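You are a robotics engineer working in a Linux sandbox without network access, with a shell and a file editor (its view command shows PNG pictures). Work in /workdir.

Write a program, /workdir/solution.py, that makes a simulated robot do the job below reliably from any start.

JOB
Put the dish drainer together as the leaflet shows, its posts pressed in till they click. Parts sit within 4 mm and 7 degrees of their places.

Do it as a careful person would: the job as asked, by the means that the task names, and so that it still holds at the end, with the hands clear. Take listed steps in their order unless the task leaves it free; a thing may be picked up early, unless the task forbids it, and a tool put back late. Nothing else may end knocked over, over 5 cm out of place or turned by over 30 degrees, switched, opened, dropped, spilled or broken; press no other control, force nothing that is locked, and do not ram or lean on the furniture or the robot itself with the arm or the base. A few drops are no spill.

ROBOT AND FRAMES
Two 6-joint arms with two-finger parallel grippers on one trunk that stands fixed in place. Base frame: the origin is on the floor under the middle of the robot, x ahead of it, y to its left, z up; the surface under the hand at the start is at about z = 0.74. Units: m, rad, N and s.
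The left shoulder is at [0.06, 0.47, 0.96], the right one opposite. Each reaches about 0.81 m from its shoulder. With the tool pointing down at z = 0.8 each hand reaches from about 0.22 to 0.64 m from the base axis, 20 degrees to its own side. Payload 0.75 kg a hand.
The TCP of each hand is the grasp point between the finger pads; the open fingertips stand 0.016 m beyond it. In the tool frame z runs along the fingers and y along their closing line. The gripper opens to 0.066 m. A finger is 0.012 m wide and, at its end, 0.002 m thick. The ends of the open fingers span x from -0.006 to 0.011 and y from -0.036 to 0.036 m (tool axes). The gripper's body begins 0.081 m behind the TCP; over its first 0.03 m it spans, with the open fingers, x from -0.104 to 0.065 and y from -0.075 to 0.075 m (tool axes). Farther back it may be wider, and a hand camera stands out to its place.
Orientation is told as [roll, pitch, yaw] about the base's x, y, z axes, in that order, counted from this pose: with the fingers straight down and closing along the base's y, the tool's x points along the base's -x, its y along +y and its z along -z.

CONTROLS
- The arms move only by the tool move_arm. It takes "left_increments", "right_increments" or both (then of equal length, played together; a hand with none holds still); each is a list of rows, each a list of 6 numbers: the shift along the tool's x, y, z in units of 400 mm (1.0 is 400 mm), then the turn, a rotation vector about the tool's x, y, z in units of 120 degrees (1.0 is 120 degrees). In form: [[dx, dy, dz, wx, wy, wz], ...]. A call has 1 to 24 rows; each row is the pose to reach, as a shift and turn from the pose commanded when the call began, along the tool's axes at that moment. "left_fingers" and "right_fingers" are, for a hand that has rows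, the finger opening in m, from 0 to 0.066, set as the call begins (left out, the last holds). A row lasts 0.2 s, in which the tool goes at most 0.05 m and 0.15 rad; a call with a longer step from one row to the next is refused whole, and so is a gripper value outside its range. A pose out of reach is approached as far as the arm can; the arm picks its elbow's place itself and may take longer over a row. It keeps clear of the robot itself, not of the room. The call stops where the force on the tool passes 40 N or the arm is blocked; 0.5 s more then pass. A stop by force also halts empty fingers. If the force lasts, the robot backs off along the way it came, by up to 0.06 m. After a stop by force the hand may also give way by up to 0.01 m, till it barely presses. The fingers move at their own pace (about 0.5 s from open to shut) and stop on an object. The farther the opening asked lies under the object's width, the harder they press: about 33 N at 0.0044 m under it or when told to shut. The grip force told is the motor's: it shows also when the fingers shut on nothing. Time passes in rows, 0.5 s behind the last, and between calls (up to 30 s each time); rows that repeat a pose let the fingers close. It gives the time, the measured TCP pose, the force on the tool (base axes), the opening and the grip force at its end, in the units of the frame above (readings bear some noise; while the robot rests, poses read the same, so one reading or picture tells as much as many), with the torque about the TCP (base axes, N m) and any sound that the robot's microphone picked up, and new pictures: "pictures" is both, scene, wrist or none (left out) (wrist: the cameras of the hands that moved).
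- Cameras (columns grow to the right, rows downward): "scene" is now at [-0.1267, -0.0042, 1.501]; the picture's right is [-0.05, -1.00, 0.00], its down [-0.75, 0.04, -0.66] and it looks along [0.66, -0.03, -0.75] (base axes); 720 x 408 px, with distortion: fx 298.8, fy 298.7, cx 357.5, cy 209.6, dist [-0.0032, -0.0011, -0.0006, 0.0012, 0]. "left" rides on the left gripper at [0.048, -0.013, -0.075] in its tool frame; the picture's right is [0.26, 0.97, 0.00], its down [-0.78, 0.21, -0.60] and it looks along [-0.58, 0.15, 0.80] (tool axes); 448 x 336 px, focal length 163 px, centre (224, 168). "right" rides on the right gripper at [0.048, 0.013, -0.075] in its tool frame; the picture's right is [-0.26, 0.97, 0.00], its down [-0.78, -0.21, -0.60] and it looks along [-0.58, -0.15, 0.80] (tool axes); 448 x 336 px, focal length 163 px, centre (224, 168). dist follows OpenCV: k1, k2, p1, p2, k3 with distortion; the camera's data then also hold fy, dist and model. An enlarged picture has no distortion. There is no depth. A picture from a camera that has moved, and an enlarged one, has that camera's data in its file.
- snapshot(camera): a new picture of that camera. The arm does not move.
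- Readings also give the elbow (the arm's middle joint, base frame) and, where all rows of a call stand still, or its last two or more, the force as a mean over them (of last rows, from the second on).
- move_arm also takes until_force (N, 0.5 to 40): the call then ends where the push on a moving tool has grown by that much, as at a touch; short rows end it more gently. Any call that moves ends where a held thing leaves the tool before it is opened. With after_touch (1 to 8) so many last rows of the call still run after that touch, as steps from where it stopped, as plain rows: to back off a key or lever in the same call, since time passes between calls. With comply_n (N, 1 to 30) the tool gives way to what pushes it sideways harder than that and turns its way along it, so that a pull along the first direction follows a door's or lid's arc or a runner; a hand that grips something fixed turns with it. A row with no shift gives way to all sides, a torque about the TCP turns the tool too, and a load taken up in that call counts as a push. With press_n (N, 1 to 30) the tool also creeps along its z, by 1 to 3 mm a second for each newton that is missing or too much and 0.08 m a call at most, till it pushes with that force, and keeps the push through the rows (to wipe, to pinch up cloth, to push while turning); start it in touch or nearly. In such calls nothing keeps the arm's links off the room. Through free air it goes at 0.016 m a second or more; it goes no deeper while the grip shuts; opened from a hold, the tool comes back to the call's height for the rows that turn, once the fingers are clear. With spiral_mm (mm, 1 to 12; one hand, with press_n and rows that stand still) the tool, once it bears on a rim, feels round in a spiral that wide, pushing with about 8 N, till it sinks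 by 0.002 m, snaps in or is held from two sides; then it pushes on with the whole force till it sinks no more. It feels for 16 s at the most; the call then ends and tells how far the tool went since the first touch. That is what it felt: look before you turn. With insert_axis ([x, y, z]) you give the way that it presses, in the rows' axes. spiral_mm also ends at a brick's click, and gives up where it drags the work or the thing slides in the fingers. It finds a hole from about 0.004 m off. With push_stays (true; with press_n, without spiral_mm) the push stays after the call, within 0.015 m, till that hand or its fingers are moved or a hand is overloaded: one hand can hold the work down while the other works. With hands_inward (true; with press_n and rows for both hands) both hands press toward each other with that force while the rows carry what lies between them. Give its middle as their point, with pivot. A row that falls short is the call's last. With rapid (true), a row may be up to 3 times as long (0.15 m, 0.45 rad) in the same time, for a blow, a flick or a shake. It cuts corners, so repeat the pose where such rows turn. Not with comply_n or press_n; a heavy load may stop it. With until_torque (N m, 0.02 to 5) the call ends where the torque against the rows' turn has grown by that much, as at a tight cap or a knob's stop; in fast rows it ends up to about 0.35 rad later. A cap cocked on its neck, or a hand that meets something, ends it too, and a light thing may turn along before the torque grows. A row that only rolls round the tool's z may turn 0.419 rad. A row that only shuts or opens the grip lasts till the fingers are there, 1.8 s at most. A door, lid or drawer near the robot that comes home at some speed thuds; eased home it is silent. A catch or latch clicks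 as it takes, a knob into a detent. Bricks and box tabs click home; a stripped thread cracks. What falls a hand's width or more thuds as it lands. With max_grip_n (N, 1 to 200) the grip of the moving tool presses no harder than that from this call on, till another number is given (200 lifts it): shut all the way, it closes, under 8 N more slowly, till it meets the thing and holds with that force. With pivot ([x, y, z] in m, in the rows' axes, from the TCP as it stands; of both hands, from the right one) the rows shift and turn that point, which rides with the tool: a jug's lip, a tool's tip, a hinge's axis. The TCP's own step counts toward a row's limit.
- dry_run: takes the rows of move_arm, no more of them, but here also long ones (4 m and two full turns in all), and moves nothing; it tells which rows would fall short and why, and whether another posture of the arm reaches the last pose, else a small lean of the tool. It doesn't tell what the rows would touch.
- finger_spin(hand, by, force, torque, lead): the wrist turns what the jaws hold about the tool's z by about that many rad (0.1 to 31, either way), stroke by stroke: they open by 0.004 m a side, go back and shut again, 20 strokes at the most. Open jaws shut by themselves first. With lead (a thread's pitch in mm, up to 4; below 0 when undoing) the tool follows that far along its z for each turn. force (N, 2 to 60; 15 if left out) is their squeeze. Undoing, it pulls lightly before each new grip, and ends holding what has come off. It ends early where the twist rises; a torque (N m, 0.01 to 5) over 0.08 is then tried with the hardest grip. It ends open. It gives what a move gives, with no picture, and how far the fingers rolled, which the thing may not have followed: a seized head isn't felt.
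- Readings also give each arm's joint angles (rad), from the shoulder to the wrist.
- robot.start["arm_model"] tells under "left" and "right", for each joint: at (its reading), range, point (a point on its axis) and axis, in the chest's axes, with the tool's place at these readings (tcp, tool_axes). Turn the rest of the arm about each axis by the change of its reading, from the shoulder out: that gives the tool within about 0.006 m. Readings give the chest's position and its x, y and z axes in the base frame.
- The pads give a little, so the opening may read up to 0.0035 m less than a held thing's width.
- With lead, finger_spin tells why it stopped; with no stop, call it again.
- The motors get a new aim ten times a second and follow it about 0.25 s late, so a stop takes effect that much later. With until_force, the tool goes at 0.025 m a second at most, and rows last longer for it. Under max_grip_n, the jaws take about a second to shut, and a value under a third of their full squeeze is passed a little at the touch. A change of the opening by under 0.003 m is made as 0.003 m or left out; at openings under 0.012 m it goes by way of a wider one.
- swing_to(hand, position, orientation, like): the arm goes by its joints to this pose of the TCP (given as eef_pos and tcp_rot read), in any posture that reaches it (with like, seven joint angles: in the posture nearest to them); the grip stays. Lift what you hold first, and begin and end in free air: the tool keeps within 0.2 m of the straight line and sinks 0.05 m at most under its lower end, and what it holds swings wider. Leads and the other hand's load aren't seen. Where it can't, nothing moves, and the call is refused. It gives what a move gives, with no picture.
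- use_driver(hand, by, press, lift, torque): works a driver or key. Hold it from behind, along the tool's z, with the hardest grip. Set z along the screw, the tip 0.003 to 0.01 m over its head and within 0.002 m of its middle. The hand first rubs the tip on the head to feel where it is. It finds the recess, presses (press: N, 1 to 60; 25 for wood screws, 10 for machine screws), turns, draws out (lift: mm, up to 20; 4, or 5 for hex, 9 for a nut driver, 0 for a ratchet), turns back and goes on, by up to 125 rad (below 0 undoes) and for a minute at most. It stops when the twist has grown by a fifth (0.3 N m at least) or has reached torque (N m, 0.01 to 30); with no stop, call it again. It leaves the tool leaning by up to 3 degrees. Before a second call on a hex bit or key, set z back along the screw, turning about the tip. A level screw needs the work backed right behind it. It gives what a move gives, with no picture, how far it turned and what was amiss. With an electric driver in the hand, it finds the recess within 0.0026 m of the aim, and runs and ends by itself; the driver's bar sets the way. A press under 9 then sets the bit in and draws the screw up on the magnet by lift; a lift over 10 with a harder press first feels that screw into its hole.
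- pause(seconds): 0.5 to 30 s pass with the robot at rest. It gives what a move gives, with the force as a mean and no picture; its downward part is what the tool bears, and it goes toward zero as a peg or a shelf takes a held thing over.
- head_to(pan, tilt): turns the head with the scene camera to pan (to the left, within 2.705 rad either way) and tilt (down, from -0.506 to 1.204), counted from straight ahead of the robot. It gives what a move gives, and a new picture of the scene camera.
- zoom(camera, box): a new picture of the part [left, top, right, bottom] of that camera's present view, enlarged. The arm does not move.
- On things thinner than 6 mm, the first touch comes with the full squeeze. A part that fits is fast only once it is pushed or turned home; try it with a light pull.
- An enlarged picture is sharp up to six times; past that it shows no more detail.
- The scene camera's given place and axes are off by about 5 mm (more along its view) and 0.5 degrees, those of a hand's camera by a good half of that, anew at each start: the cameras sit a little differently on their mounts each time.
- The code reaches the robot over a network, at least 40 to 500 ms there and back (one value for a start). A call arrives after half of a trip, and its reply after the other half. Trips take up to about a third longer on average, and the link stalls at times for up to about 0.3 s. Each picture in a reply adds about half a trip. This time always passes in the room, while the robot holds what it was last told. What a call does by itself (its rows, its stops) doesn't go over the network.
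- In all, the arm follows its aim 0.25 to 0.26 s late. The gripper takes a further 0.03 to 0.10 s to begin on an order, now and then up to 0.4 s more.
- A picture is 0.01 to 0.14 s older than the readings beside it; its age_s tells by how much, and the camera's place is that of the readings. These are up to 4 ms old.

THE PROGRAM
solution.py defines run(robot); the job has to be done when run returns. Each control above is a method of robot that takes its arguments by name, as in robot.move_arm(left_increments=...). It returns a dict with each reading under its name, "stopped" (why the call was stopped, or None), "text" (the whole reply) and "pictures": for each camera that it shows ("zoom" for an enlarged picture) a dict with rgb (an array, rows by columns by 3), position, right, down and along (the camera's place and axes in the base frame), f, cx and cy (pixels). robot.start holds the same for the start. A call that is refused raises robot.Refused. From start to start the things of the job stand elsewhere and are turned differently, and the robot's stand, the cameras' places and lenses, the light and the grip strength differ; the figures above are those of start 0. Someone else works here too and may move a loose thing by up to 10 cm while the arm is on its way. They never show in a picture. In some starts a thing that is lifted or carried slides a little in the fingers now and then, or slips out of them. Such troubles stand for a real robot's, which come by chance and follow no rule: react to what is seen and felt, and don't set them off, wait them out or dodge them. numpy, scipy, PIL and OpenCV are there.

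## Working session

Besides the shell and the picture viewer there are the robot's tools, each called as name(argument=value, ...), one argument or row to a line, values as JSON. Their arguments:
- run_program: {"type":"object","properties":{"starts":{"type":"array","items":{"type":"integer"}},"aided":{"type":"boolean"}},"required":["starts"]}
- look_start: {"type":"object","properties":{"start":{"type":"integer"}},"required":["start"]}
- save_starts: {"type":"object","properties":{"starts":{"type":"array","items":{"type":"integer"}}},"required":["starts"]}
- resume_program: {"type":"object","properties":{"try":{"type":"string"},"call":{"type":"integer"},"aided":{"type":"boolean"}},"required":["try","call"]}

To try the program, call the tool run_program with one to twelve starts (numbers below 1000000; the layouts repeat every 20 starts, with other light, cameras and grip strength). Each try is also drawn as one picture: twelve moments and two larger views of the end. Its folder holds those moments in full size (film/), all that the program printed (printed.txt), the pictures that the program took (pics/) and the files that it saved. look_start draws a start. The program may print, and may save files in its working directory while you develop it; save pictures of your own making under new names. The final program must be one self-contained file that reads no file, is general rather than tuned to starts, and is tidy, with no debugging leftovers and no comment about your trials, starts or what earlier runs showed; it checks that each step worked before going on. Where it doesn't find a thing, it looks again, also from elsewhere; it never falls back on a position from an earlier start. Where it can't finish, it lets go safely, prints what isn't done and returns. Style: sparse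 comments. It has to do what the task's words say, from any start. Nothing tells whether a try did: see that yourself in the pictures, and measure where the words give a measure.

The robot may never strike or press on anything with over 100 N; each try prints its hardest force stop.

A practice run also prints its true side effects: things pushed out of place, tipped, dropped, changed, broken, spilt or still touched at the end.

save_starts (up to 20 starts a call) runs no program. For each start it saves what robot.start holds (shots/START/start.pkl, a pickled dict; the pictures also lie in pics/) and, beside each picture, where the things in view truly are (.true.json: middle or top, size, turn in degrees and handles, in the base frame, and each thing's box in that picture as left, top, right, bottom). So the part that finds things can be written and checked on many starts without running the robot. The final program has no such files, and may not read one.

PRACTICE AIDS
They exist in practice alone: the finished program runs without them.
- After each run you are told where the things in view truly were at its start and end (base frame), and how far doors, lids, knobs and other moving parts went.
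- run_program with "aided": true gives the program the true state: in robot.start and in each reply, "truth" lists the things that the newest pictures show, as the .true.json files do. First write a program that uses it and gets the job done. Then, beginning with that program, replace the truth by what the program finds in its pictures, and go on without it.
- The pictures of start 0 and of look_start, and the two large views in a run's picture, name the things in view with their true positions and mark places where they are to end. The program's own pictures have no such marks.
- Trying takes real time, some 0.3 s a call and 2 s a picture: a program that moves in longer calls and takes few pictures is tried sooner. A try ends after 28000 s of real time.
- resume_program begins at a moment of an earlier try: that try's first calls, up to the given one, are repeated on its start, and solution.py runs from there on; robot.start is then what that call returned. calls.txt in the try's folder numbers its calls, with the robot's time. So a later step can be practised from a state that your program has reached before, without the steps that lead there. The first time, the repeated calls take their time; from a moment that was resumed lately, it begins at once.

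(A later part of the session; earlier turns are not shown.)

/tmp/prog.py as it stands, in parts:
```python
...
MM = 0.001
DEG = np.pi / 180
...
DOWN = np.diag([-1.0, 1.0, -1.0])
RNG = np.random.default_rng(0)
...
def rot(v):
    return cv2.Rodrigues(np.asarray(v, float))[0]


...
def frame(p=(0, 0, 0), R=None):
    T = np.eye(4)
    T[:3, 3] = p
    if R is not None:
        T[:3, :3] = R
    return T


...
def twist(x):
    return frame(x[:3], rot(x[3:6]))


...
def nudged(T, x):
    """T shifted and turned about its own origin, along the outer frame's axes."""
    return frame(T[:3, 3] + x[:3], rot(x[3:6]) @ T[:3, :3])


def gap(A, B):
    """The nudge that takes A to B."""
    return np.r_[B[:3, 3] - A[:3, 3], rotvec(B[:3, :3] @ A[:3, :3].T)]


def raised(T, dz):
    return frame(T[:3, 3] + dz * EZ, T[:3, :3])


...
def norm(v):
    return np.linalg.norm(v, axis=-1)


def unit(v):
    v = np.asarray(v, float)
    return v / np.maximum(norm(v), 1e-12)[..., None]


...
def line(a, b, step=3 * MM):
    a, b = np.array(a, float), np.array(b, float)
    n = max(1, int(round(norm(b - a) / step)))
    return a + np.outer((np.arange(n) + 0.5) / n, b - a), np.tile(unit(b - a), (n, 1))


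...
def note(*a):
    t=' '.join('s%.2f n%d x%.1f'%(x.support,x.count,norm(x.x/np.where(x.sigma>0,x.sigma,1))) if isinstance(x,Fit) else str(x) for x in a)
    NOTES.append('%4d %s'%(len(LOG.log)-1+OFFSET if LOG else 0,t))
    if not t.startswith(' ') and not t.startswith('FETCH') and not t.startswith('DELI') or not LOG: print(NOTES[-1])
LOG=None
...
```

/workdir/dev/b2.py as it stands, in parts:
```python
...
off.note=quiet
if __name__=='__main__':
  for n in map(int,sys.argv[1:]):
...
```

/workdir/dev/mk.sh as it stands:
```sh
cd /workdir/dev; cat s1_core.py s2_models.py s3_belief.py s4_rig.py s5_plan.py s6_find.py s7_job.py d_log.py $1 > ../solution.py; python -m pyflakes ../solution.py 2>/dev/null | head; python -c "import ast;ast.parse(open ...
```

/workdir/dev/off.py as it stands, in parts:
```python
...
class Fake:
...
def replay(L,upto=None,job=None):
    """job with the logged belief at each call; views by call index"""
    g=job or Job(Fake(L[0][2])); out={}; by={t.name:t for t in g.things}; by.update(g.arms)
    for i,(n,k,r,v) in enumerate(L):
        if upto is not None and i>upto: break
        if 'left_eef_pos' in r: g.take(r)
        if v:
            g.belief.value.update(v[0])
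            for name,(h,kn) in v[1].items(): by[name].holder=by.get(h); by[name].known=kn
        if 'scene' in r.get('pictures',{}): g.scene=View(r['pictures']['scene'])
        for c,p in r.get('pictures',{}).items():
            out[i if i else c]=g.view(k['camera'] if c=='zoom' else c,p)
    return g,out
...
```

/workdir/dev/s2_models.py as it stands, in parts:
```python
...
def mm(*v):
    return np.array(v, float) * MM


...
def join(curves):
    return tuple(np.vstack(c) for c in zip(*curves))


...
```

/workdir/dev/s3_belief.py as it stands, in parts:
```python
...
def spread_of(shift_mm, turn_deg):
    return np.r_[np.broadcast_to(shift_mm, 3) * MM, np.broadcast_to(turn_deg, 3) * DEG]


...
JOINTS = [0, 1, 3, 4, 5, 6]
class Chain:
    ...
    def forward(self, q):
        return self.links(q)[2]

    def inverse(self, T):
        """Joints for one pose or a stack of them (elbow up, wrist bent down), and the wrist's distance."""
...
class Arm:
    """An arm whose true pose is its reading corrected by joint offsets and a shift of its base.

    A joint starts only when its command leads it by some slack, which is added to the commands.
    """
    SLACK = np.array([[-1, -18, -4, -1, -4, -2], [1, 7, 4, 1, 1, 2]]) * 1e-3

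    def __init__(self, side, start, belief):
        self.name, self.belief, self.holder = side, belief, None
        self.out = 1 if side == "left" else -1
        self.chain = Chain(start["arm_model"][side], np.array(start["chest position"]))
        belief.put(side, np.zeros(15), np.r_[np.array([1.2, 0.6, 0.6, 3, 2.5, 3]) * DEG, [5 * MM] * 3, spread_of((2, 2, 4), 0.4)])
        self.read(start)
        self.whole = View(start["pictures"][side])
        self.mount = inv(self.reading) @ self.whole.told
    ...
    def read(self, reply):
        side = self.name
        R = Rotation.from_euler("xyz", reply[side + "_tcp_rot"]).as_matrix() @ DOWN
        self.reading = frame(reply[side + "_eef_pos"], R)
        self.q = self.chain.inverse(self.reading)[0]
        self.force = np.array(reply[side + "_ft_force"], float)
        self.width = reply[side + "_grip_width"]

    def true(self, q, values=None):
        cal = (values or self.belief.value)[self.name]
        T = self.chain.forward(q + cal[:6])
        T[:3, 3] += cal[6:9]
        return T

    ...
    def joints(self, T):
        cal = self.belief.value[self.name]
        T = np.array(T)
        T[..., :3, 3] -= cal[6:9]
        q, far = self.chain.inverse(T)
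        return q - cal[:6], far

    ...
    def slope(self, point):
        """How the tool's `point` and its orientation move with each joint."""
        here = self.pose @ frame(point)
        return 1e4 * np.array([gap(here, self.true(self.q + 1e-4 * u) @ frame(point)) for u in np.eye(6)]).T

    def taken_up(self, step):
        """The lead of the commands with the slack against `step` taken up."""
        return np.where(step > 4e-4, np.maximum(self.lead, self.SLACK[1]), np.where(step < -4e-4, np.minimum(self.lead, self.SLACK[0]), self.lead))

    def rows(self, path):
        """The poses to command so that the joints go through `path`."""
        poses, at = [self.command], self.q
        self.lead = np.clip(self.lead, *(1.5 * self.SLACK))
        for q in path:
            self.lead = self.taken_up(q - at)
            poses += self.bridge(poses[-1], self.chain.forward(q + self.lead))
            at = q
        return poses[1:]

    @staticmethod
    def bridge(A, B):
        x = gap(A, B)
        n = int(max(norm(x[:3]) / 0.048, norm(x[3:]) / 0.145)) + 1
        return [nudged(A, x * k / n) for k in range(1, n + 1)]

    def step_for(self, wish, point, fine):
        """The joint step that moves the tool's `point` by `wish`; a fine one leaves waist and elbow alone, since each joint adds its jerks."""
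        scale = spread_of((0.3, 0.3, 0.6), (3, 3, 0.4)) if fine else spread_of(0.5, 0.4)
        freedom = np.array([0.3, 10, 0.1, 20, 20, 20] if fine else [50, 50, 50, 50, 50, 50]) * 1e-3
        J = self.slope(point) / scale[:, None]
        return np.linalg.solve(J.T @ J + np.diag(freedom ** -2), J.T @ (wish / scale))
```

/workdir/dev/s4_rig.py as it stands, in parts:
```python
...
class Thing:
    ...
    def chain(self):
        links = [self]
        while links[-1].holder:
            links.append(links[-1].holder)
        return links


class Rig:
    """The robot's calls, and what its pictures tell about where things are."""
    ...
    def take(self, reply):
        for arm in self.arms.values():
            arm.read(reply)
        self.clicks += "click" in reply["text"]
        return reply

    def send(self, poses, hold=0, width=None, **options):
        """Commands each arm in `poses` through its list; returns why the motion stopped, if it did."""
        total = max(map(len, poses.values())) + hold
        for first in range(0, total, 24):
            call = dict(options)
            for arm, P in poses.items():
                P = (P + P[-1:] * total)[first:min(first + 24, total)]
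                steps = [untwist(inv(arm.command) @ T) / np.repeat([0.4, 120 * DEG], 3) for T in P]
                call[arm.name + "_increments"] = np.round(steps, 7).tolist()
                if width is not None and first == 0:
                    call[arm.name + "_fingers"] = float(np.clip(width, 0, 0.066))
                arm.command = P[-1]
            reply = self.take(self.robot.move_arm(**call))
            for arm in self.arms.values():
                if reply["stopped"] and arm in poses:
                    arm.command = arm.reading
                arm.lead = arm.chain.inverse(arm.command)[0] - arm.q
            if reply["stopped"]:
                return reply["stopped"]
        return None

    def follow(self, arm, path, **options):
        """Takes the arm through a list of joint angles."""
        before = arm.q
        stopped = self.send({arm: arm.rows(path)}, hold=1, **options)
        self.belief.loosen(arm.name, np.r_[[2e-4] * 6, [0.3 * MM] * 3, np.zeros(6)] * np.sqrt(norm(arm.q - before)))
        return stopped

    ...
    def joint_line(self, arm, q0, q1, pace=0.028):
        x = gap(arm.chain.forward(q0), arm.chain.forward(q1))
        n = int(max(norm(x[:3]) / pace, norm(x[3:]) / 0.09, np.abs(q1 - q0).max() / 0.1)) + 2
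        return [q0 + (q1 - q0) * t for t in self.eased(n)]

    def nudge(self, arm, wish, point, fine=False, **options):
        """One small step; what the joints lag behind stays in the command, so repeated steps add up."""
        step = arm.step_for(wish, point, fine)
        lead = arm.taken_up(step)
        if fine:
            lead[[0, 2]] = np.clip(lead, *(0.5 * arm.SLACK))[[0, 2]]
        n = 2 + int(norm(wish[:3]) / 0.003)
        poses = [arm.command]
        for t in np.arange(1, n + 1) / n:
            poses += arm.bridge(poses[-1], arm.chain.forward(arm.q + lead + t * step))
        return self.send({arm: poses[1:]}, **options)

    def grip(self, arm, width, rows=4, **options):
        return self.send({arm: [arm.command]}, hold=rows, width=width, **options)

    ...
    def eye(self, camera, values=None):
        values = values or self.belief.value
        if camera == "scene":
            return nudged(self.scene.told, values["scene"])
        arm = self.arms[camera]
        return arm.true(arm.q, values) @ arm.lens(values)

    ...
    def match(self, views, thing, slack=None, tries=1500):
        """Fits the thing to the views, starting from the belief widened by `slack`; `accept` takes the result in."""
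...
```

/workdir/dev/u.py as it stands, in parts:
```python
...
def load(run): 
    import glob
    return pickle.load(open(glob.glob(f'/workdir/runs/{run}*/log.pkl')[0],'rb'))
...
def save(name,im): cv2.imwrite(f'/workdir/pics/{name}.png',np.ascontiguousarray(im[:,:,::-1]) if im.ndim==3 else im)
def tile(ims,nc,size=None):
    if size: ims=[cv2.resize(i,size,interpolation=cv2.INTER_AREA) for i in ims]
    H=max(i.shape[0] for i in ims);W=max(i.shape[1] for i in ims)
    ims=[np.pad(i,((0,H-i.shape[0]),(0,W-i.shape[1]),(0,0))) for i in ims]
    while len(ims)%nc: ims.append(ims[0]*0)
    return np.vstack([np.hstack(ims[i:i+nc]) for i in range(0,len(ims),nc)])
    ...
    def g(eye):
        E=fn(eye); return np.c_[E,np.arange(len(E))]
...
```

```bash
cd /workdir/dev; cat >> u.py <<'EOF'
def scatter(series,xr,yr,title='',size=(420,300)):
    W,H=size; im=np.full((H,W,3),255,np.uint8)
    X=lambda x:int((x-xr[0])/(xr[1]-xr[0])*(W-1)); Y=lambda y:int((yr[1]-y)/(yr[1]-yr[0])*(H-1))
    for r,f,v in ((xr,X,1),(yr,Y,0)):
        st=[s for s in (.1,.2,.5,1,2,5,10,20,50,100) if (r[1]-r[0])/s<=12][0]
        for t in np.arange(np.ceil(r[0]/st)*st,r[1],st):
            c=(120,)*3 if abs(t)<1e-9 else (225,)*3
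            cv2.line(im,*(((f(t),0),(f(t),H)) if v else ((0,f(t)),(W,f(t)))),c,1)
            cv2.putText(im,'%g'%round(t,2),(f(t)+2,H-3) if v else (2,f(t)-2),0,.33,(0,0,0))
    for (x,y),c in zip(series,[(220,0,0),(0,150,0),(0,0,230),(200,120,0),(160,0,160),(0,150,150)]*3):
        for a,b in zip(x,y): cv2.circle(im,(X(a),Y(b)),2,c,-1)
    cv2.putText(im,title,(40,14),0,.5,(0,0,0)); return im
EOF
cat > c5.py <<'EOF'
from off import *
from u import scatter
def data(run,s='left'):
    L=load(run); g=Rig(Fake(L[0][2])); a=g.arms[s]; D=[]
    for i,(n,k,r,v) in enumerate(L):
        q0=a.q
        if 'left_eef_pos' in r: g.take(r)
        if s+'_increments' in k:
            a.command=a.command@twist(np.array(k[s+'_increments'][-1])*np.repeat([.4,120*DEG],3)) if not r['stopped'] else a.reading
            c=a.chain.inverse(a.command)[0]; D.append(np.r_[i,(c-q0)*1e3,(a.q-q0)*1e3])
    return np.array(D)
if __name__=='__main__':
    A=data('012'); B=data('011'); cuts=[i for i in range(len(A)) if np.abs(A[i,7:]).max()>300]+[len(A)]
    S=[A[a+1:b] for a,b in zip(cuts,cuts[1:]) if b-a>5]+[B[1:]]
    R=[(-8,8),(-45,25),(-22,22),(-20,25),(-22,18),(-20,20)]
    save('v',tile([scatter([(s[:,1+j],s[:,7+j]) for s in S],R[j],(-15,15),'joint %d'%j) for j in range(6)],3))
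EOF
python c5.py
```

```text
(no output)
```

View /workdir/pics/v.png

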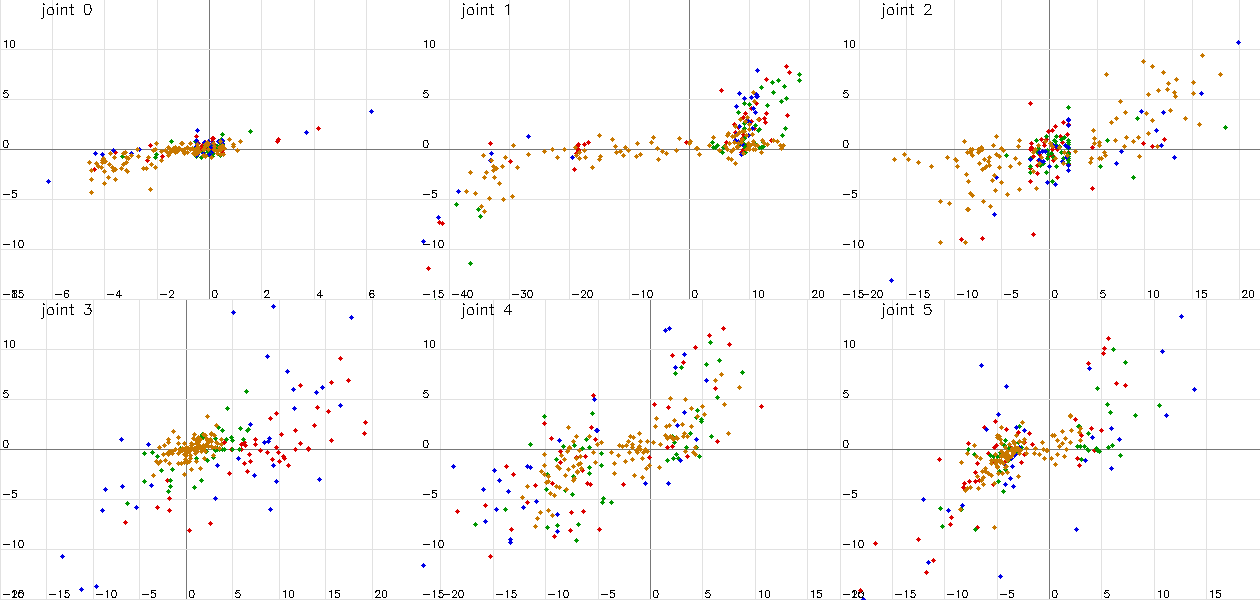

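```bash
cd /workdir/dev; cat > c6.py <<'EOF'
from c5 import *
np.set_printoptions(precision=1,suppress=True,linewidth=220,formatter={'float':lambda v:'%5.1f'%v})
A=data('012'); L=load('012'); g=Rig(Fake(L[0][2])); a=g.arms['left']
for r in A[4:26]:
    i=int(r[0]); qj=np.array(L[i][2]['left_joint angles'])[JOINTS]; q0=np.array(L[i-1][2]['left_joint angles'])[JOINTS]
    print(i,'lead',r[1:7],'dq',r[7:],'enc',(qj-q0)*1e3,'%.2f'%(L[i][2]['clock']-L[i-1][2]['clock']))
EOF
python c6.py
```

```text
6 lead [  0.5  12.7  -2.0   8.0  -7.1  -1.7] dq [  0.4   2.7  -1.9  -0.1  -0.8   0.5] enc [  0.0   2.0   0.0   0.0  -2.0   0.0] 1.00
7 lead [  0.1  13.7  -0.1   8.7  -7.6  -1.9] dq [  0.0   0.9   1.8  -0.3  -6.3   1.6] enc [  0.0   2.0   0.0   0.0  -5.0   0.0] 0.90
8 lead [  0.0  16.2  -1.9   9.7   2.1  -4.2] dq [  0.2   8.3   0.6   0.2   9.5  -1.2] enc [  0.0   8.0   1.0   0.0   9.0   0.0] 1.00
9 lead [ -0.1   8.4  -2.0   9.9 -13.1  -2.9] dq [  0.1   0.6  -1.7  -0.3  -2.5   1.7] enc [  2.0   0.0  -1.0   0.0  -4.0   0.0] 1.00
10 lead [ -0.3   8.1  -0.3  10.5 -13.7  -5.4] dq [  0.4   2.3   1.0  -0.9  -1.7  -1.1] enc [  0.0   2.0   0.0   0.0   0.0   0.0] 1.00
11 lead [ -0.5   6.2  -1.3  11.8 -15.3  -4.1] dq [  0.2   0.7  -1.6   2.0 -10.7   2.0] enc [  0.0   2.0  -2.0   1.0 -12.0   0.0] 0.90
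12 lead [ -0.5 -18.4   0.3  -2.1   5.4  -6.9] dq [ -0.6  -0.0   0.0  -3.1   6.9  -7.9] enc [  0.0   0.0   0.0  -3.0   9.0  -5.0] 1.00
13 lead [  0.1 -18.4   0.3   2.6  -1.5   4.9] dq [  0.3   0.5  -0.6  -7.4  -2.6   1.9] enc [  0.0  -2.0   0.0  -7.0  -4.0   0.0] 1.00
14 lead [ -0.2 -19.2   0.8  15.6   3.1   5.2] dq [  0.4  -2.0   0.0   0.9   8.7  10.1] enc [  0.0   0.0  -2.0   2.0  11.0  11.0] 0.90
15 lead [ -0.5 -16.9   0.8  19.2  -8.6  -7.7] dq [  1.3   0.7  -2.8   1.6  -0.2   0.6] enc [  0.0   0.0   0.0   0.0  -2.0   0.0] 1.00
16 lead [ -0.5 -17.6   2.0  19.3  -9.3 -10.5] dq [  0.1   0.5  -0.3   2.7  -3.4  -1.0] enc [  0.0   0.0   0.0   5.0  -4.0  -2.0] 1.00
17 lead [ -0.5   8.7   2.0  16.6   1.6 -11.1] dq [  0.2  -0.3   0.7   9.1   0.2 -11.2] enc [  0.0   0.0   0.0   9.0   0.0 -11.0] 0.90
18 lead [ -0.5   9.0   1.3  -6.6   2.1   6.4] dq [ -0.6   1.2   0.7  -7.4   0.3   6.6] enc [  0.0   2.0   0.0 -11.0   0.0   9.0] 1.00
19 lead [  0.1   9.7   0.6   0.4  -4.8   2.5] dq [  0.6   0.3   2.3  -8.2  -8.0   3.0] enc [  2.0   0.0   0.0  -5.0  -7.0   0.0] 1.00
20 lead [ -0.5   9.0  -1.7  12.2   6.2  -2.7] dq [ -0.5   1.5  -0.7   6.4   6.1  -1.3] enc [ -2.0   2.0   2.0   5.0   7.0   0.0] 0.90
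21 lead [  0.1   9.4  -1.0   6.3  -5.2  -2.4] dq [  0.1   3.6  -0.5   0.4   1.1   0.7] enc [  0.0   3.0   0.0   0.0   0.0   0.0] 1.00
22 lead [ -0.1   9.0  -0.6   6.0  -8.6  -3.7] dq [  0.1   0.6   0.7  -0.0  -1.3   0.2] enc [  0.0   2.0  -2.0   0.0   0.0   0.0] 1.00
23 lead [ -0.2  10.4  -1.2   6.0  -9.5  -4.5] dq [ -0.6   4.1  -2.5   0.5   1.1  -0.4] enc [  0.0   3.0   0.0   0.0   0.0   0.0] 0.90
24 lead [  0.2 -30.0  -9.3   6.3  10.5  -5.3] dq [  0.3  -1.2  -9.0  -1.4  15.4   0.2] enc [  0.0  -1.0 -10.0  -2.0  16.0   2.0] 1.40
25 lead [ -0.4 -41.7  -7.0   9.3   5.7  -6.9] dq [  0.2  -7.3  -9.0  -1.0  11.5  -1.4] enc [  0.0  -7.0  -7.0   0.0  11.0  -4.0] 1.40
26 lead [ -1.8 -48.9   4.5  13.7  -6.0  -6.7] dq [ -0.7 -15.3   0.2   2.5  -3.4  -3.1] enc [  0.0 -16.0   0.0   2.0  -4.0   0.0] 1.30
27 lead [  2.6 -53.2  34.2 -14.7 -18.4 -16.6] dq [  1.0 -16.8  17.6 -18.5  -6.2  -9.4] enc [  0.0 -16.0  17.0 -17.0  -7.0 -10.0] 1.20
```

```bash
cd /workdir/dev; python - <<'EOF'
s=open('s3_belief.py').read()
a=s.index('    def taken_up(self, step):'); b=s.index('    @staticmethod\n    def bridge')
s=s[:a]+'''    def taken_up(self, step):
        """The commands' lead with the shoulder's slack against `step` taken up."""
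        lead = self.lead.copy()
        if abs(step[1]) > 1.5e-3:
            lead[1] = max(lead[1], self.SLACK[1]) if step[1] > 0 else min(lead[1], self.SLACK[0])
        return lead

    def rows(self, path):
        """The poses to command so that the joints go through `path`."""
        poses, at = [self.command], self.q
        self.lead = np.clip(self.lead, -np.array([2, 25, 5, 5, 7, 3]) * 1e-3, np.array([2, 8, 8, 5, 2, 3]) * 1e-3)
        for q in path:
            self.lead = self.taken_up(q - at)
            poses += self.bridge(poses[-1], self.chain.forward(q + self.lead))
            at = q
        return poses[1:]

'''+s[b:]
a=s.index('    def step_for(')
s=s[:a]+'''    def miss(self, T, point):
        return gap(self.pose @ frame(point), T @ frame(point))

    def step_for(self, wish, point, scale=spread_of(0.5, 0.4), freedom=(0.05,) * 6):
        """The joint step that best moves the tool's `point` by `wish`."""
        J = self.slope(point) / scale[:, None]
        return np.linalg.solve(J.T @ J + np.diag(np.power(freedom, -2)), J.T @ (wish / scale))
'''
s=s.replace('''    A joint starts only when its command leads it by some slack, which is added to the commands.
    """
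    SLACK = np.array([[-1, -18, -4, -1, -4, -2], [1, 7, 4, 1, 1, 2]]) * 1e-3
''','''    Friction and sag keep each joint behind its command by a lead; the shoulder's is the widest.
    """
    SLACK = (-0.024, 0.007)
''')
open('s3_belief.py','w').write(s)
s=open('s4_rig.py').read()
a=s.index('    def nudge('); b=s.index('    def grip(')
s=s[:a]+'''    def nudge(self, arm, step, hold=0, **options):
        """Adds a step to the joint commands, so that what a joint lags behind is kept."""
        lead = arm.taken_up(step)
        x = gap(arm.reading, arm.chain.forward(arm.q + step))
        n = 2 + int(max(norm(x[:3]) / 0.005, norm(x[3:]) / 0.03))
        poses = [arm.command]
        for t in np.arange(1, n + 1) / n:
            poses += arm.bridge(poses[-1], arm.chain.forward(arm.q + lead + t * step))
        return self.send({arm: poses[1:]}, hold, **options)

    def glide(self, arm, T, point=np.zeros(3), stride=0.015, within=0.003, **options):
        """Takes the tool's `point` straight to its place in T, step by step; True once it is there."""
        way = arm.miss(T, point)[:3]
        for _ in range(int(norm(way) / stride) + 5):
            miss = arm.miss(T, point)
            if norm(miss[:3] * (1, 1, 0.7)) < within and norm(miss[3:]) < 7 * within:
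                return True
            ahead = miss[:3] @ unit(way)
            wish = 0.7 * miss
            wish[:3] += unit(way) * (np.clip(0.9 * ahead, -stride, stride) - 0.7 * ahead)
            if self.nudge(arm, arm.step_for(wish, point), **options):
                break
            options.pop("width", None)
        return False

    def align(self, arm, T, point, span):
        """Lets the wrist creep till the shoulder alone would lower `point` onto its place in T."""
        scale = spread_of((0.3, 0.3, 0.3), (4, 4, 0.3 * MM / max(span, 0.003) / DEG))
        moved = np.zeros(6)
        for k in range(9):
            miss, arc = arm.miss(T, point), arm.slope(point)[:, 1]
            rest = miss - arc * miss[2] / arc[2]
            off = norm(rest[:2]) + span * abs(rest[5])
            note("  align %.1f h %.1f" % (off / MM, -miss[2] / MM), rest[:2] / MM, rest[3:] / DEG, arm.lead * 1e3)  # DEV
            if k and off < (0.4 + 0.04 * k) * MM:
                break
            step = 0.7 * arm.step_for(miss, point, scale, (5e-4, 1, 1e-4, 0.02, 0.02, 0.02)) - moved * (0.7, 0, 1.5, 0.5, 0.5, 0.5)
            step[1], arm.lead[1], before = 0, np.mean(arm.SLACK), arm.q
            self.nudge(arm, step, 13)
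            moved = np.clip(arm.q - before, -0.004, 0.004)

'''+s[b:]
open('s4_rig.py','w').write(s)
EOF
cat > x3.py <<'EOF'

def main(job):
    a=job.arms['left']; r=job.arms['right']
    job.follow(r,job.joint_line(r,r.q,r.joints(frame((.32,-.55,1.02),DOWN))[0]))
    for p,lean,yaw in (((.40,.03,.97),(-.25,-.2),0),((.42,.2,.97),(0,0),1.),((.56,.1,.97),(-.4,-.65),-1.5)):
        R=rot((*lean,0))@rot((0,0,yaw))@DOWN
        T=frame(p,R); foot=R.T@mm(0,0,-85)
        job.follow(a,job.joint_line(a,a.q,a.joints(T)[0]))
        for rep in range(2):
            G=nudged(T@frame(foot),np.r_[RNG.normal(size=2)*.004,-.018,RNG.normal(size=3)*.03])@frame(-foot)
            q=a.joints(G)[0]; q[1]-=0.008/.55; n=len(LOG.log)
            ok=job.glide(a,a.true(q),foot,.008,.002); note(' glide',ok,len(LOG.log)-n)
            job.align(a,G,foot,.045)
            for k in range(10):
                m=a.miss(G,foot); arc=a.slope(foot)[:,1]; rest=m-arc*m[2]/arc[2]
                note('  drop h %.1f off %.1f'%(-m[2]/MM,(norm(rest[:2])+.045*abs(rest[5]))/MM),rest[:2]/MM,rest[3:]/DEG,a.force)
                if m[2]>.0025: break
                job.nudge(a,np.eye(6)[1]*.002/-arc[2])
            n=len(LOG.log); ok=job.glide(a,raised(G,.016),foot); note(' up',ok,len(LOG.log)-n)
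EOF
sh mk.sh x3.py
```

```text
(no output)
```

run_program(
  starts=[3],
  aided=true,
)

```text
start 3: the program ran to its end; ended at 197 s after 99 calls; force stops 0; side effects: none; picture: runs/013_start3/film.png
truly, at the start (base frame, m): drainer base middle [0.372, 0.004, 0.753], turned -91.0 degrees; plate hoop middle [0.386, 0.421, 0.794], turned -96.0 degrees; plate hoop middle [0.382, 0.386, 0.794], turned -96.0 degrees; plate hoop middle [0.378, 0.35, 0.794], turned -96.0 degrees; plate hoop middle [0.374, 0.314, 0.794], turned -96.0 degrees; plate hoop middle [0.37, 0.278, 0.794], turned -96.0 degrees; plate hoop middle [0.366, 0.242, 0.794], turned -96.0 degrees; teal cutlery cup middle [0.318, -0.397, 0.79], turned -19.0 degrees; cup divider middle [0.357, -0.219, 0.8], turned -93.0 degrees; cup divider middle [0.305, -0.217, 0.8], turned -93.0 degrees; yellow sponge dish middle [0.354, -0.304, 0.763], turned -93.0 degrees; teal glass post middle [0.462, -0.226, 0.807], turned -93.0 degrees; teal glass post middle [0.46, -0.282, 0.807], turned -93.0 degrees; teal glass post middle [0.457, -0.338, 0.807], turned -93.0 degrees; teal glass post middle [0.455, -0.394, 0.807], turned -93.0 degrees; hoop board middle [0.376, 0.332, 0.758], turned -96.0 degrees
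truly, at the end (base frame, m): drainer base middle [0.372, 0.004, 0.753], turned -91.0 degrees; plate hoop middle [0.386, 0.421, 0.794], turned -96.0 degrees; plate hoop middle [0.382, 0.386, 0.794], turned -96.0 degrees; plate hoop middle [0.378, 0.35, 0.794], turned -96.0 degrees; plate hoop middle [0.374, 0.314, 0.794], turned -96.0 degrees; plate hoop middle [0.37, 0.278, 0.794], turned -96.0 degrees; plate hoop middle [0.366, 0.242, 0.794], turned -96.0 degrees; teal cutlery cup middle [0.318, -0.397, 0.79], turned -19.0 degrees; cup divider middle [0.357, -0.219, 0.8], turned -93.0 degrees; cup divider middle [0.305, -0.217, 0.8], turned -93.0 degrees; yellow sponge dish middle [0.354, -0.304, 0.763], turned -93.0 degrees; teal glass post middle [0.462, -0.226, 0.807], turned -93.0 degrees; teal glass post middle [0.46, -0.282, 0.807], turned -93.0 degrees; teal glass post middle [0.457, -0.338, 0.807], turned -93.0 degrees; teal glass post middle [0.455, -0.394, 0.807], turned -93.0 degrees; drainer leaflet middle [0.622, -0.118, 0.873], turned -92.0 degrees
  99 cpu 1 calls 100
```

```bash
cd /workdir; cat > dev/nn.py <<'EOF'
import sys,re,glob
lo=int(sys.argv[2]) if len(sys.argv)>2 else 0; hi=int(sys.argv[3]) if len(sys.argv)>3 else 10**9
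for l in open(glob.glob('/workdir/runs/%s*/notes.txt'%sys.argv[1])[0]):
    m=re.match(r'\s*(\d+) ',l)
    if m and not lo<=int(m.group(1))<=hi or ' route ' in l and 'short 0.0' in l: continue
    l=re.sub(r'\[[^\]\[a-z]*\]',lambda m:'['+' '.join('%.1f'%float(x) for x in m.group(0)[1:-1].split())+']' if ',' not in m.group(0) and ' cand ' not in l else m.group(0),l)
    print(re.sub(r' +',' ',l).strip().replace("'",""))
EOF
python dev/nn.py 013
```

```text
3 glide True 1
3 align 2.2 h 9.7 [0.8 -1.5] [-0.4 -0.2 -0.6] [0.1 10.6 -13.8 10.0 -4.5 -7.8]
4 align 2.1 h 11.1 [-1.1 1.5] [0.1 0.2 -0.3] [-0.7 -8.3 -12.2 11.6 2.6 -10.3]
5 align 0.4 h 12.7 [0.3 0.1] [-0.3 -0.2 0.1] [-0.6 -7.9 -4.0 8.4 -3.8 -4.0]
5 drop h 12.7 off 0.4 [0.3 0.1] [-0.3 -0.2 0.1] [-1.3 3.0 -1.1]
6 drop h 11.1 off 0.9 [0.7 0.6] [-0.3 -0.3 0.0] [-4.7 5.4 -2.0]
7 drop h 10.3 off 1.1 [0.4 1.0] [-0.3 -0.2 0.0] [-0.2 0.4 0.6]
8 drop h 9.6 off 1.6 [-0.0 1.6] [-0.2 -0.1 0.0] [-0.5 0.8 1.3]
9 drop h 8.0 off 2.1 [-0.4 2.0] [-0.1 -0.1 0.0] [-0.3 0.6 1.3]
10 drop h 4.1 off 1.8 [-1.3 1.2] [-0.2 0.1 0.1] [-2.1 2.9 -0.5]
11 drop h 0.2 off 1.1 [0.7 0.7] [-0.3 -0.3 0.1] [-3.6 4.3 -1.7]
12 drop h 0.1 off 2.0 [-0.0 2.0] [-0.1 -0.1 0.0] [-0.9 1.1 1.3]
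13 drop h -4.8 off 2.0 [-0.2 2.0] [-0.1 -0.1 -0.0] [-3.5 4.2 -0.6]
15 up True 2
19 glide True 4
19 align 0.8 h 6.4 [-0.7 -0.3] [0.1 0.0 -0.0] [3.4 -30.5 -0.9 3.6 2.4 1.6]
20 align 1.6 h 6.1 [1.0 -1.3] [-0.1 -0.2 -0.0] [1.9 -8.0 -1.5 6.1 -3.4 -0.4]
21 align 1.3 h 7.1 [0.4 -1.3] [-0.3 0.0 0.0] [-0.3 -8.1 -0.5 10.3 -10.2 -2.2]
22 align 0.7 h 7.7 [0.2 -0.7] [-0.2 0.1 0.0] [-1.7 -8.0 3.0 14.2 -12.2 -3.9]
23 align 1.9 h 8.1 [1.4 1.3] [0.3 -0.3 -0.0] [-0.9 -8.5 5.2 4.0 -11.1 -1.4]
24 align 0.5 h 8.1 [0.0 0.4] [0.1 0.1 0.1] [-0.4 -8.1 5.9 4.0 -7.9 1.4]
24 drop h 8.1 off 0.5 [0.0 0.4] [0.1 0.1 0.1] [0.7 -0.9 1.3]
25 drop h 7.2 off 1.1 [-0.1 1.0] [0.2 0.2 0.1] [1.3 -1.0 3.2]
26 drop h 5.7 off 2.2 [-1.0 1.9] [0.4 0.4 0.1] [0.4 -1.8 2.6]
27 drop h 1.3 off 0.5 [0.1 0.5] [0.2 0.1 0.1] [-2.2 1.2 1.2]
28 drop h 0.8 off 0.8 [-0.2 0.7] [0.2 0.2 0.1] [0.4 -0.6 2.0]
29 drop h -2.3 off 1.5 [-1.4 -0.2] [0.0 0.4 0.1] [-2.3 2.4 0.4]
30 drop h -2.8 off 2.0 [-1.9 0.4] [0.2 0.5 0.1] [-0.5 -1.2 1.9]
32 up True 2
35 glide True 2
35 align 0.8 h 7.3 [-0.1 -0.6] [-0.5 -0.5 -0.2] [-0.2 -25.6 7.9 0.6 -3.8 1.9]
36 align 1.6 h 5.8 [0.9 -1.2] [-0.5 -0.4 -0.2] [-0.4 -7.2 0.8 2.0 -0.8 -0.8]
37 align 1.1 h 6.7 [0.7 -0.7] [-0.5 -0.4 -0.2] [-1.2 -8.0 -2.9 3.3 -3.1 -4.3]
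38 align 1.0 h 7.2 [0.3 -0.8] [-0.5 -0.4 -0.2] [-1.0 -8.3 1.8 3.8 -6.4 -6.8]
39 align 0.7 h 7.3 [-0.6 -0.0] [-0.3 -0.3 0.1] [0.1 -8.8 4.6 3.7 -5.0 -3.4]
40 align 0.5 h 7.2 [-0.4 0.1] [-0.3 -0.3 0.1] [0.0 -8.2 4.8 4.0 -1.6 -1.4]
40 drop h 7.2 off 0.5 [-0.4 0.1] [-0.3 -0.3 0.1] [1.1 -0.3 0.9]
41 drop h 5.2 off 0.7 [-0.2 0.6] [-0.1 -0.2 0.1] [-1.6 1.4 0.6]
42 drop h 3.8 off 0.6 [0.5 -0.1] [-0.2 -0.3 0.1] [-1.6 0.8 0.4]
43 drop h 2.4 off 0.7 [-0.1 0.6] [-0.1 -0.1 0.1] [-1.6 0.4 0.4]
44 drop h 0.2 off 0.6 [0.5 0.2] [-0.2 -0.2 0.1] [0.5 -0.6 2.4]
45 drop h -1.5 off 0.5 [0.4 0.1] [-0.1 -0.2 0.1] [-1.0 0.9 0.0]
46 drop h -3.7 off 0.6 [0.4 0.3] [-0.2 -0.2 0.1] [-1.7 1.5 0.6]
48 up True 2
50 glide True 2
50 align 0.9 h 5.6 [0.5 -0.3] [0.6 0.1 0.5] [4.1 11.8 -11.7 -2.7 5.7 6.4]
51 align 0.5 h 7.1 [-0.2 0.1] [0.5 0.1 0.3] [3.5 -8.0 -7.4 -1.5 2.4 8.3]
52 align 0.6 h 8.0 [-0.4 0.3] [0.5 0.2 -0.1] [2.1 -7.6 0.3 0.5 1.5 2.2]
53 align 1.7 h 7.6 [1.4 -0.9] [0.3 -0.2 -0.0] [2.5 -7.7 0.3 -0.6 -2.6 2.0]
54 align 0.6 h 8.5 [-0.5 -0.3] [0.4 0.1 0.1] [2.8 -8.3 -0.7 1.1 -4.8 3.1]
55 align 1.0 h 7.5 [-0.1 1.0] [0.7 0.2 -0.0] [2.1 -7.9 -1.1 -0.1 3.9 2.9]
56 align 0.6 h 8.2 [-0.6 -0.1] [0.4 0.3 0.1] [0.6 -8.0 -5.4 2.2 4.9 1.3]
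56 drop h 8.2 off 0.6 [-0.6 -0.1] [0.4 0.3 0.1] [-0.9 0.8 -1.5]
57 drop h 7.9 off 0.7 [-0.4 0.5] [0.5 0.3 -0.0] [-2.1 1.0 0.9]
58 drop h 7.2 off 1.3 [-1.3 0.2] [0.5 0.4 -0.0] [-2.1 1.5 -1.3]
59 drop h 3.4 off 0.4 [-0.3 -0.2] [0.3 0.3 0.0] [-3.1 1.2 -0.3]
60 drop h 3.1 off 0.5 [-0.4 -0.1] [0.3 0.3 0.0] [-1.9 1.3 0.0]
61 drop h -0.7 off 1.2 [0.5 -1.0] [0.1 -0.1 -0.0] [-4.1 3.2 -1.7]
62 drop h -1.6 off 0.7 [0.0 -0.7] [0.1 0.1 -0.0] [-1.8 0.5 0.5]
63 drop h -1.9 off 1.8 [-1.6 0.7] [0.4 0.4 -0.0] [1.1 0.1 1.2]
64 drop h -5.0 off 0.8 [-0.8 0.2] [0.3 0.3 -0.0] [-0.6 1.3 0.2]
66 up True 2
71 glide True 3
71 align 1.4 h 7.0 [-0.1 1.2] [0.2 -0.1 0.2] [-1.3 -35.7 9.7 -10.2 -5.6 15.0]
72 align 1.1 h 6.3 [0.1 -1.0] [-0.2 -0.1 -0.1] [-1.4 -8.2 9.5 -1.3 -10.1 5.8]
73 align 1.0 h 6.4 [-0.1 -0.9] [-0.2 -0.1 -0.1] [-1.2 -8.6 9.2 2.5 -13.4 4.3]
74 align 1.3 h 6.9 [-0.3 1.2] [0.4 -0.1 -0.1] [-0.7 -8.6 8.2 -4.3 -6.3 5.5]
75 align 1.5 h 6.3 [-1.4 -0.2] [0.1 0.3 -0.1] [-0.3 -8.9 4.4 4.2 1.6 0.1]
76 align 0.2 h 6.0 [-0.1 -0.1] [0.1 0.0 -0.2] [-1.2 -7.4 -0.0 10.0 2.9 -7.3]
76 drop h 6.0 off 0.2 [-0.1 -0.1] [0.1 0.0 -0.2] [0.7 0.6 0.0]
77 drop h 2.8 off 1.7 [1.4 -0.7] [-0.0 -0.4 -0.2] [-3.2 2.8 0.1]
78 drop h 1.4 off 0.6 [0.4 0.1] [0.2 -0.2 -0.2] [-0.1 -0.9 1.7]
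79 drop h -0.4 off 1.0 [0.8 0.5] [0.3 -0.2 -0.2] [-2.5 0.9 0.2]
80 drop h -4.3 off 1.4 [0.9 -0.8] [-0.0 -0.2 -0.2] [-3.8 4.0 -0.8]
82 up True 2
85 glide True 3
85 align 0.3 h 6.7 [0.1 -0.1] [-0.3 -0.2 0.2] [3.7 -27.9 14.9 -5.1 -16.4 11.3]
86 align 0.5 h 4.7 [0.1 0.5] [-0.0 0.3 0.1] [1.3 -7.8 3.9 9.4 -1.7 -3.1]
87 align 1.2 h 4.9 [1.1 0.0] [-0.2 -0.1 0.1] [0.3 -8.6 2.1 -0.0 -9.0 5.4]
88 align 0.9 h 5.0 [0.8 0.2] [-0.1 -0.0 0.1] [0.3 -8.3 7.0 -3.4 -11.0 7.2]
89 align 0.8 h 5.1 [0.7 0.1] [-0.1 -0.0 0.1] [0.4 -8.4 5.7 -6.4 -11.6 8.6]
90 align 1.1 h 5.8 [-1.0 0.0] [-0.2 0.5 0.1] [0.1 -8.1 3.6 4.0 -4.2 2.2]
91 align 1.0 h 5.6 [-0.9 -0.1] [-0.1 0.5 0.2] [0.4 -8.4 -0.5 5.0 0.6 5.0]
92 align 0.7 h 5.5 [-0.3 0.5] [0.2 0.2 -0.1] [0.9 -8.3 -1.5 3.0 2.9 1.9]
93 align 0.6 h 5.5 [-0.2 0.4] [0.2 0.2 -0.1] [0.9 -8.0 -2.9 2.1 5.2 -2.4]
93 drop h 5.5 off 0.6 [-0.2 0.4] [0.2 0.2 -0.1] [0.7 -0.3 0.3]
94 drop h 3.0 off 1.7 [0.4 -1.5] [-0.2 0.1 -0.2] [-2.0 2.0 0.2]
95 drop h 0.3 off 2.4 [-0.0 -2.2] [-0.4 0.2 -0.2] [-2.1 2.5 0.4]
96 drop h -2.2 off 1.8 [-0.7 -1.5] [-0.3 0.3 -0.2] [-2.4 2.6 0.6]
97 drop h -4.1 off 1.4 [0.1 -1.3] [-0.3 0.1 -0.2] [-3.8 2.6 0.0]
99 up True 2
99 cpu 1 calls 100
```

```bash
cd /workdir/dev; cat > c6.py <<'EOF'
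from c5 import *
np.set_printoptions(precision=1,suppress=True,linewidth=220,formatter={'float':lambda v:'%5.1f'%v})
run=sys.argv[1]; A=data(run); L=load(run); g=Rig(Fake(L[0][2])); a=g.arms['left']
for r in A:
    i=int(r[0])
    if not any(int(x.split('-')[0])<=i<=int(x.split('-')[1]) for x in sys.argv[2:]): continue
    g.take(L[i][2]); tau=-a.slope(np.zeros(3)).T@np.r_[a.force,L[i][2]['left_ft_torque']]
    qj=np.array(L[i][2]['left_joint angles'])[JOINTS]; q0=np.array(L[i-1][2]['left_joint angles'])[JOINTS]
    print('%2d'%i,'after',r[1:7]-r[7:],'dq',r[7:],'enc',(qj-q0)*1e3,'tau*10',tau*10)
EOF
python c6.py 013 4-13 23-30 76-80 92-97
```

```text
 4 after [ -0.7  -8.3 -12.2  11.6   2.6 -10.3] dq [  0.8  -0.2  -1.6  -0.1 -11.5  -4.3] enc [  0.0   0.0  -1.0   1.0 -12.0  -7.0] tau*10 [  3.7  -7.6  -3.4   0.6   0.2  -0.5]
 5 after [ -0.6  -7.9  -3.9   8.4  -3.8  -4.1] dq [ -0.7  -0.6  -5.8   3.6  13.3  -7.8] enc [  0.0  -1.0  -7.0   2.0  14.0  -5.0] tau*10 [  4.3  -5.5 -10.7   1.6  -6.2   0.3]
 6 after [ -0.6   5.7  -0.3   6.4  -6.5  -4.2] dq [  0.0   4.9  -3.6   2.0   2.7   0.2] enc [  0.0   5.0  -2.0   4.0   2.0   0.0] tau*10 [ -2.5  -9.8 -22.3  -1.3 -13.6  -0.0]
 7 after [ -0.7   8.8   0.0   6.5  -5.0  -4.3] dq [  0.0   1.8  -0.3  -0.0  -1.5   0.1] enc [  0.0   2.0  -2.0  -2.0  -2.0   0.0] tau*10 [  0.3   2.1  -0.1  -0.3  -1.7   0.1]
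 8 after [ -1.6  10.8  -0.0   8.5  -2.2  -5.6] dq [  0.9   1.5   0.1  -2.0  -2.8   1.3] enc [  0.0   1.0   0.0   0.0  -2.0   0.0] tau*10 [  0.7   6.7   1.9   0.0  -1.6  -0.2]
 9 after [ -0.7  10.9   0.8   6.5  -0.7  -4.4] dq [ -0.9   3.5  -0.8   2.0  -1.5  -1.2] enc [  0.0   4.0   2.0   0.0  -3.0   0.0] tau*10 [  0.6   6.6   2.4   0.2  -1.1   0.1]
10 after [ -0.7   8.3  -0.9  11.4   0.8  -4.8] dq [  0.1   6.1   1.7  -4.9  -1.5   0.4] enc [  0.0   5.0   0.0  -5.0   2.0   0.0] tau*10 [  0.3  -1.8  -9.0   0.0  -6.0   0.2]
11 after [ -0.3   5.3  -0.2   5.2  -5.9  -2.6] dq [ -0.4   6.6  -0.6   6.1   6.7  -2.1] enc [  0.0   7.0  -2.0   5.0   5.0   0.0] tau*10 [ -1.4  -9.8 -19.1  -0.3 -11.5   0.2]
12 after [ -1.6   9.9  -0.3   7.7  -0.4  -5.9] dq [  1.3   0.7   0.1  -2.4  -5.5   3.3] enc [  0.0   2.0   0.0   0.0  -5.0   0.0] tau*10 [ -0.5   5.9   0.0   0.3  -3.2   0.4]
13 after [ -1.0   3.9   1.1   6.9  -1.3  -5.4] dq [ -0.6   9.5  -1.4   0.8   0.9  -0.5] enc [  0.0   7.0   0.0   0.0   0.0   0.0] tau*10 [ -1.0  -3.4 -14.5  -0.6 -10.1  -0.2]
23 after [ -0.9  -8.5   5.2   4.0 -11.1  -1.4] dq [ -1.3   0.0  -1.3  11.3  -2.1  -3.3] enc [ -2.0   0.0   0.0  10.0  -3.0  -2.0] tau*10 [  0.6  -1.5  -2.3   0.2  -1.8  -0.0]
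24 after [ -0.4  -8.1   5.9   4.0  -7.9   1.4] dq [  0.4  -0.4   1.2  -7.1  -1.5  -0.5] enc [  0.0   0.0   0.0  -8.0   0.0   0.0] tau*10 [  0.0   6.3   6.5   0.0   2.1   0.0]
25 after [ -0.5  10.6   2.4   3.5  -2.3   1.6] dq [  0.1  -0.0   3.5   0.5  -5.7  -0.2] enc [  2.0   0.0   3.0   0.0  -6.0   0.0] tau*10 [  2.2  16.8  14.4   0.9   4.1   0.1]
26 after [ -1.1  10.7   2.9   5.9   2.0  -0.6] dq [  0.6   3.6  -0.5  -2.4  -4.2   2.3] enc [  0.0   3.0   2.0   0.0  -7.0   0.0] tau*10 [ -4.9  13.3  12.2  -1.3   3.7   0.4]
27 after [ -0.7   7.7   1.7   4.6  -3.5  -0.0] dq [ -0.4   6.5   1.2   1.3   5.5  -0.6] enc [  0.0   7.0   0.0   0.0   7.0   0.0] tau*10 [ -5.5   6.3  -1.4  -1.8  -3.7  -0.0]
28 after [ -0.5   9.8   2.7   4.5  -2.9   0.2] dq [ -0.2   1.6  -1.0   0.1  -0.6  -0.2] enc [  0.0   0.0   0.0   0.0  -1.0   0.0] tau*10 [ -0.4  10.0   7.8   0.0   1.5   0.1]
29 after [ -0.0   7.5   3.1   9.1  -3.5   1.1] dq [ -0.4   5.8  -0.4  -4.6   0.7  -0.9] enc [  0.0   7.0   0.0  -6.0   0.0   0.0] tau*10 [ -2.0   2.4  -6.1  -1.2  -5.4  -0.1]
30 after [ -0.3  10.8   1.4   9.9   1.2  -0.0] dq [  0.2   0.4   1.7  -0.7  -4.8   1.1] enc [  0.0   0.0   0.0   0.0  -4.0   0.0] tau*10 [ -6.5   9.7   7.4  -2.2   1.5   0.1]
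76 after [ -1.2  -7.4  -0.0  10.0   2.9  -7.3] dq [  1.0  -1.1   1.2   2.0   3.3   2.4] enc [  0.0  -2.0   0.0   9.0   3.0  -2.0] tau*10 [  5.4   1.2   1.7   0.6   1.3  -0.2]
77 after [ -1.2   5.5   2.9   4.9  -7.7  -4.9] dq [ -0.0   4.7  -2.9   5.1  10.6  -2.4] enc [  2.0   4.0   0.0   1.0   9.0   0.0] tau*10 [  2.5   1.3  -8.9  -0.4  -5.2  -0.5]
78 after [ -0.8   7.0   2.2   3.5  -1.0  -3.4] dq [ -0.4   3.3   0.7   1.4  -6.7  -1.5] enc [  0.0   5.0   0.0   0.0  -5.0   0.0] tau*10 [ -4.9   9.2   6.9  -0.6   1.8  -0.0]
79 after [ -0.9   7.9   1.0   1.3   0.4  -2.5] dq [  0.2   2.3   1.2   2.2  -1.4  -0.9] enc [  0.0   2.0   0.0   4.0   0.0  -2.0] tau*10 [ -4.9   1.9  -4.5  -0.7  -2.3   0.2]
80 after [ -1.2   6.3  -0.5   8.3  -2.4  -5.4] dq [  0.3   4.8   1.5  -7.0   2.8   2.9] enc [  0.0   5.0   0.0  -5.0   5.0   0.0] tau*10 [  6.3  -4.6 -15.7   0.2  -8.2  -0.3]
92 after [  0.9  -8.4  -1.5   3.0   2.9   2.0] dq [ -0.0  -0.1   0.4   2.6  -0.0   6.3] enc [  0.0   0.0   2.0   3.0   0.0   7.0] tau*10 [ -2.6  -3.0   1.2  -0.0   1.8   0.2]
93 after [  0.9  -8.0  -2.9   2.1   5.2  -2.4] dq [ -0.0  -0.5   0.8  -0.1  -0.3   0.0] enc [  0.0   0.0   0.0   0.0   0.0   0.0] tau*10 [  1.1   2.1   3.2   0.0   1.6  -0.2]
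94 after [  1.1   8.0  -2.6   6.9  -3.3  -3.8] dq [ -0.2   2.2  -0.2  -4.8   8.5   1.5] enc [  0.0   2.0   0.0  -5.0   9.0   0.0] tau*10 [  2.5   1.1  -5.9  -0.3  -3.7  -0.3]
95 after [  0.5   6.7  -2.5  15.9  -4.4 -10.3] dq [  0.6   4.4  -0.2  -9.0   1.1   6.5] enc [  0.0   5.0   0.0  -5.0   0.0   6.0] tau*10 [  4.8   1.0  -7.2   0.4  -5.4  -0.0]
96 after [  0.6   5.2  -2.4  15.9  -0.2 -10.6] dq [ -0.1   5.0  -0.0   0.1  -4.3   0.2] enc [  0.0   6.0  -2.0   0.0  -4.0   0.0] tau*10 [  4.4   2.3  -7.0   0.6  -5.4   0.1]
97 after [  0.9   6.7   0.3   7.5  -5.5  -4.4] dq [ -0.2   3.5  -2.7   8.4   5.4  -6.2] enc [  0.0   1.0   0.0   2.0   4.0   0.0] tau*10 [ -1.3   0.6 -10.1  -0.2  -5.3   0.2]
```

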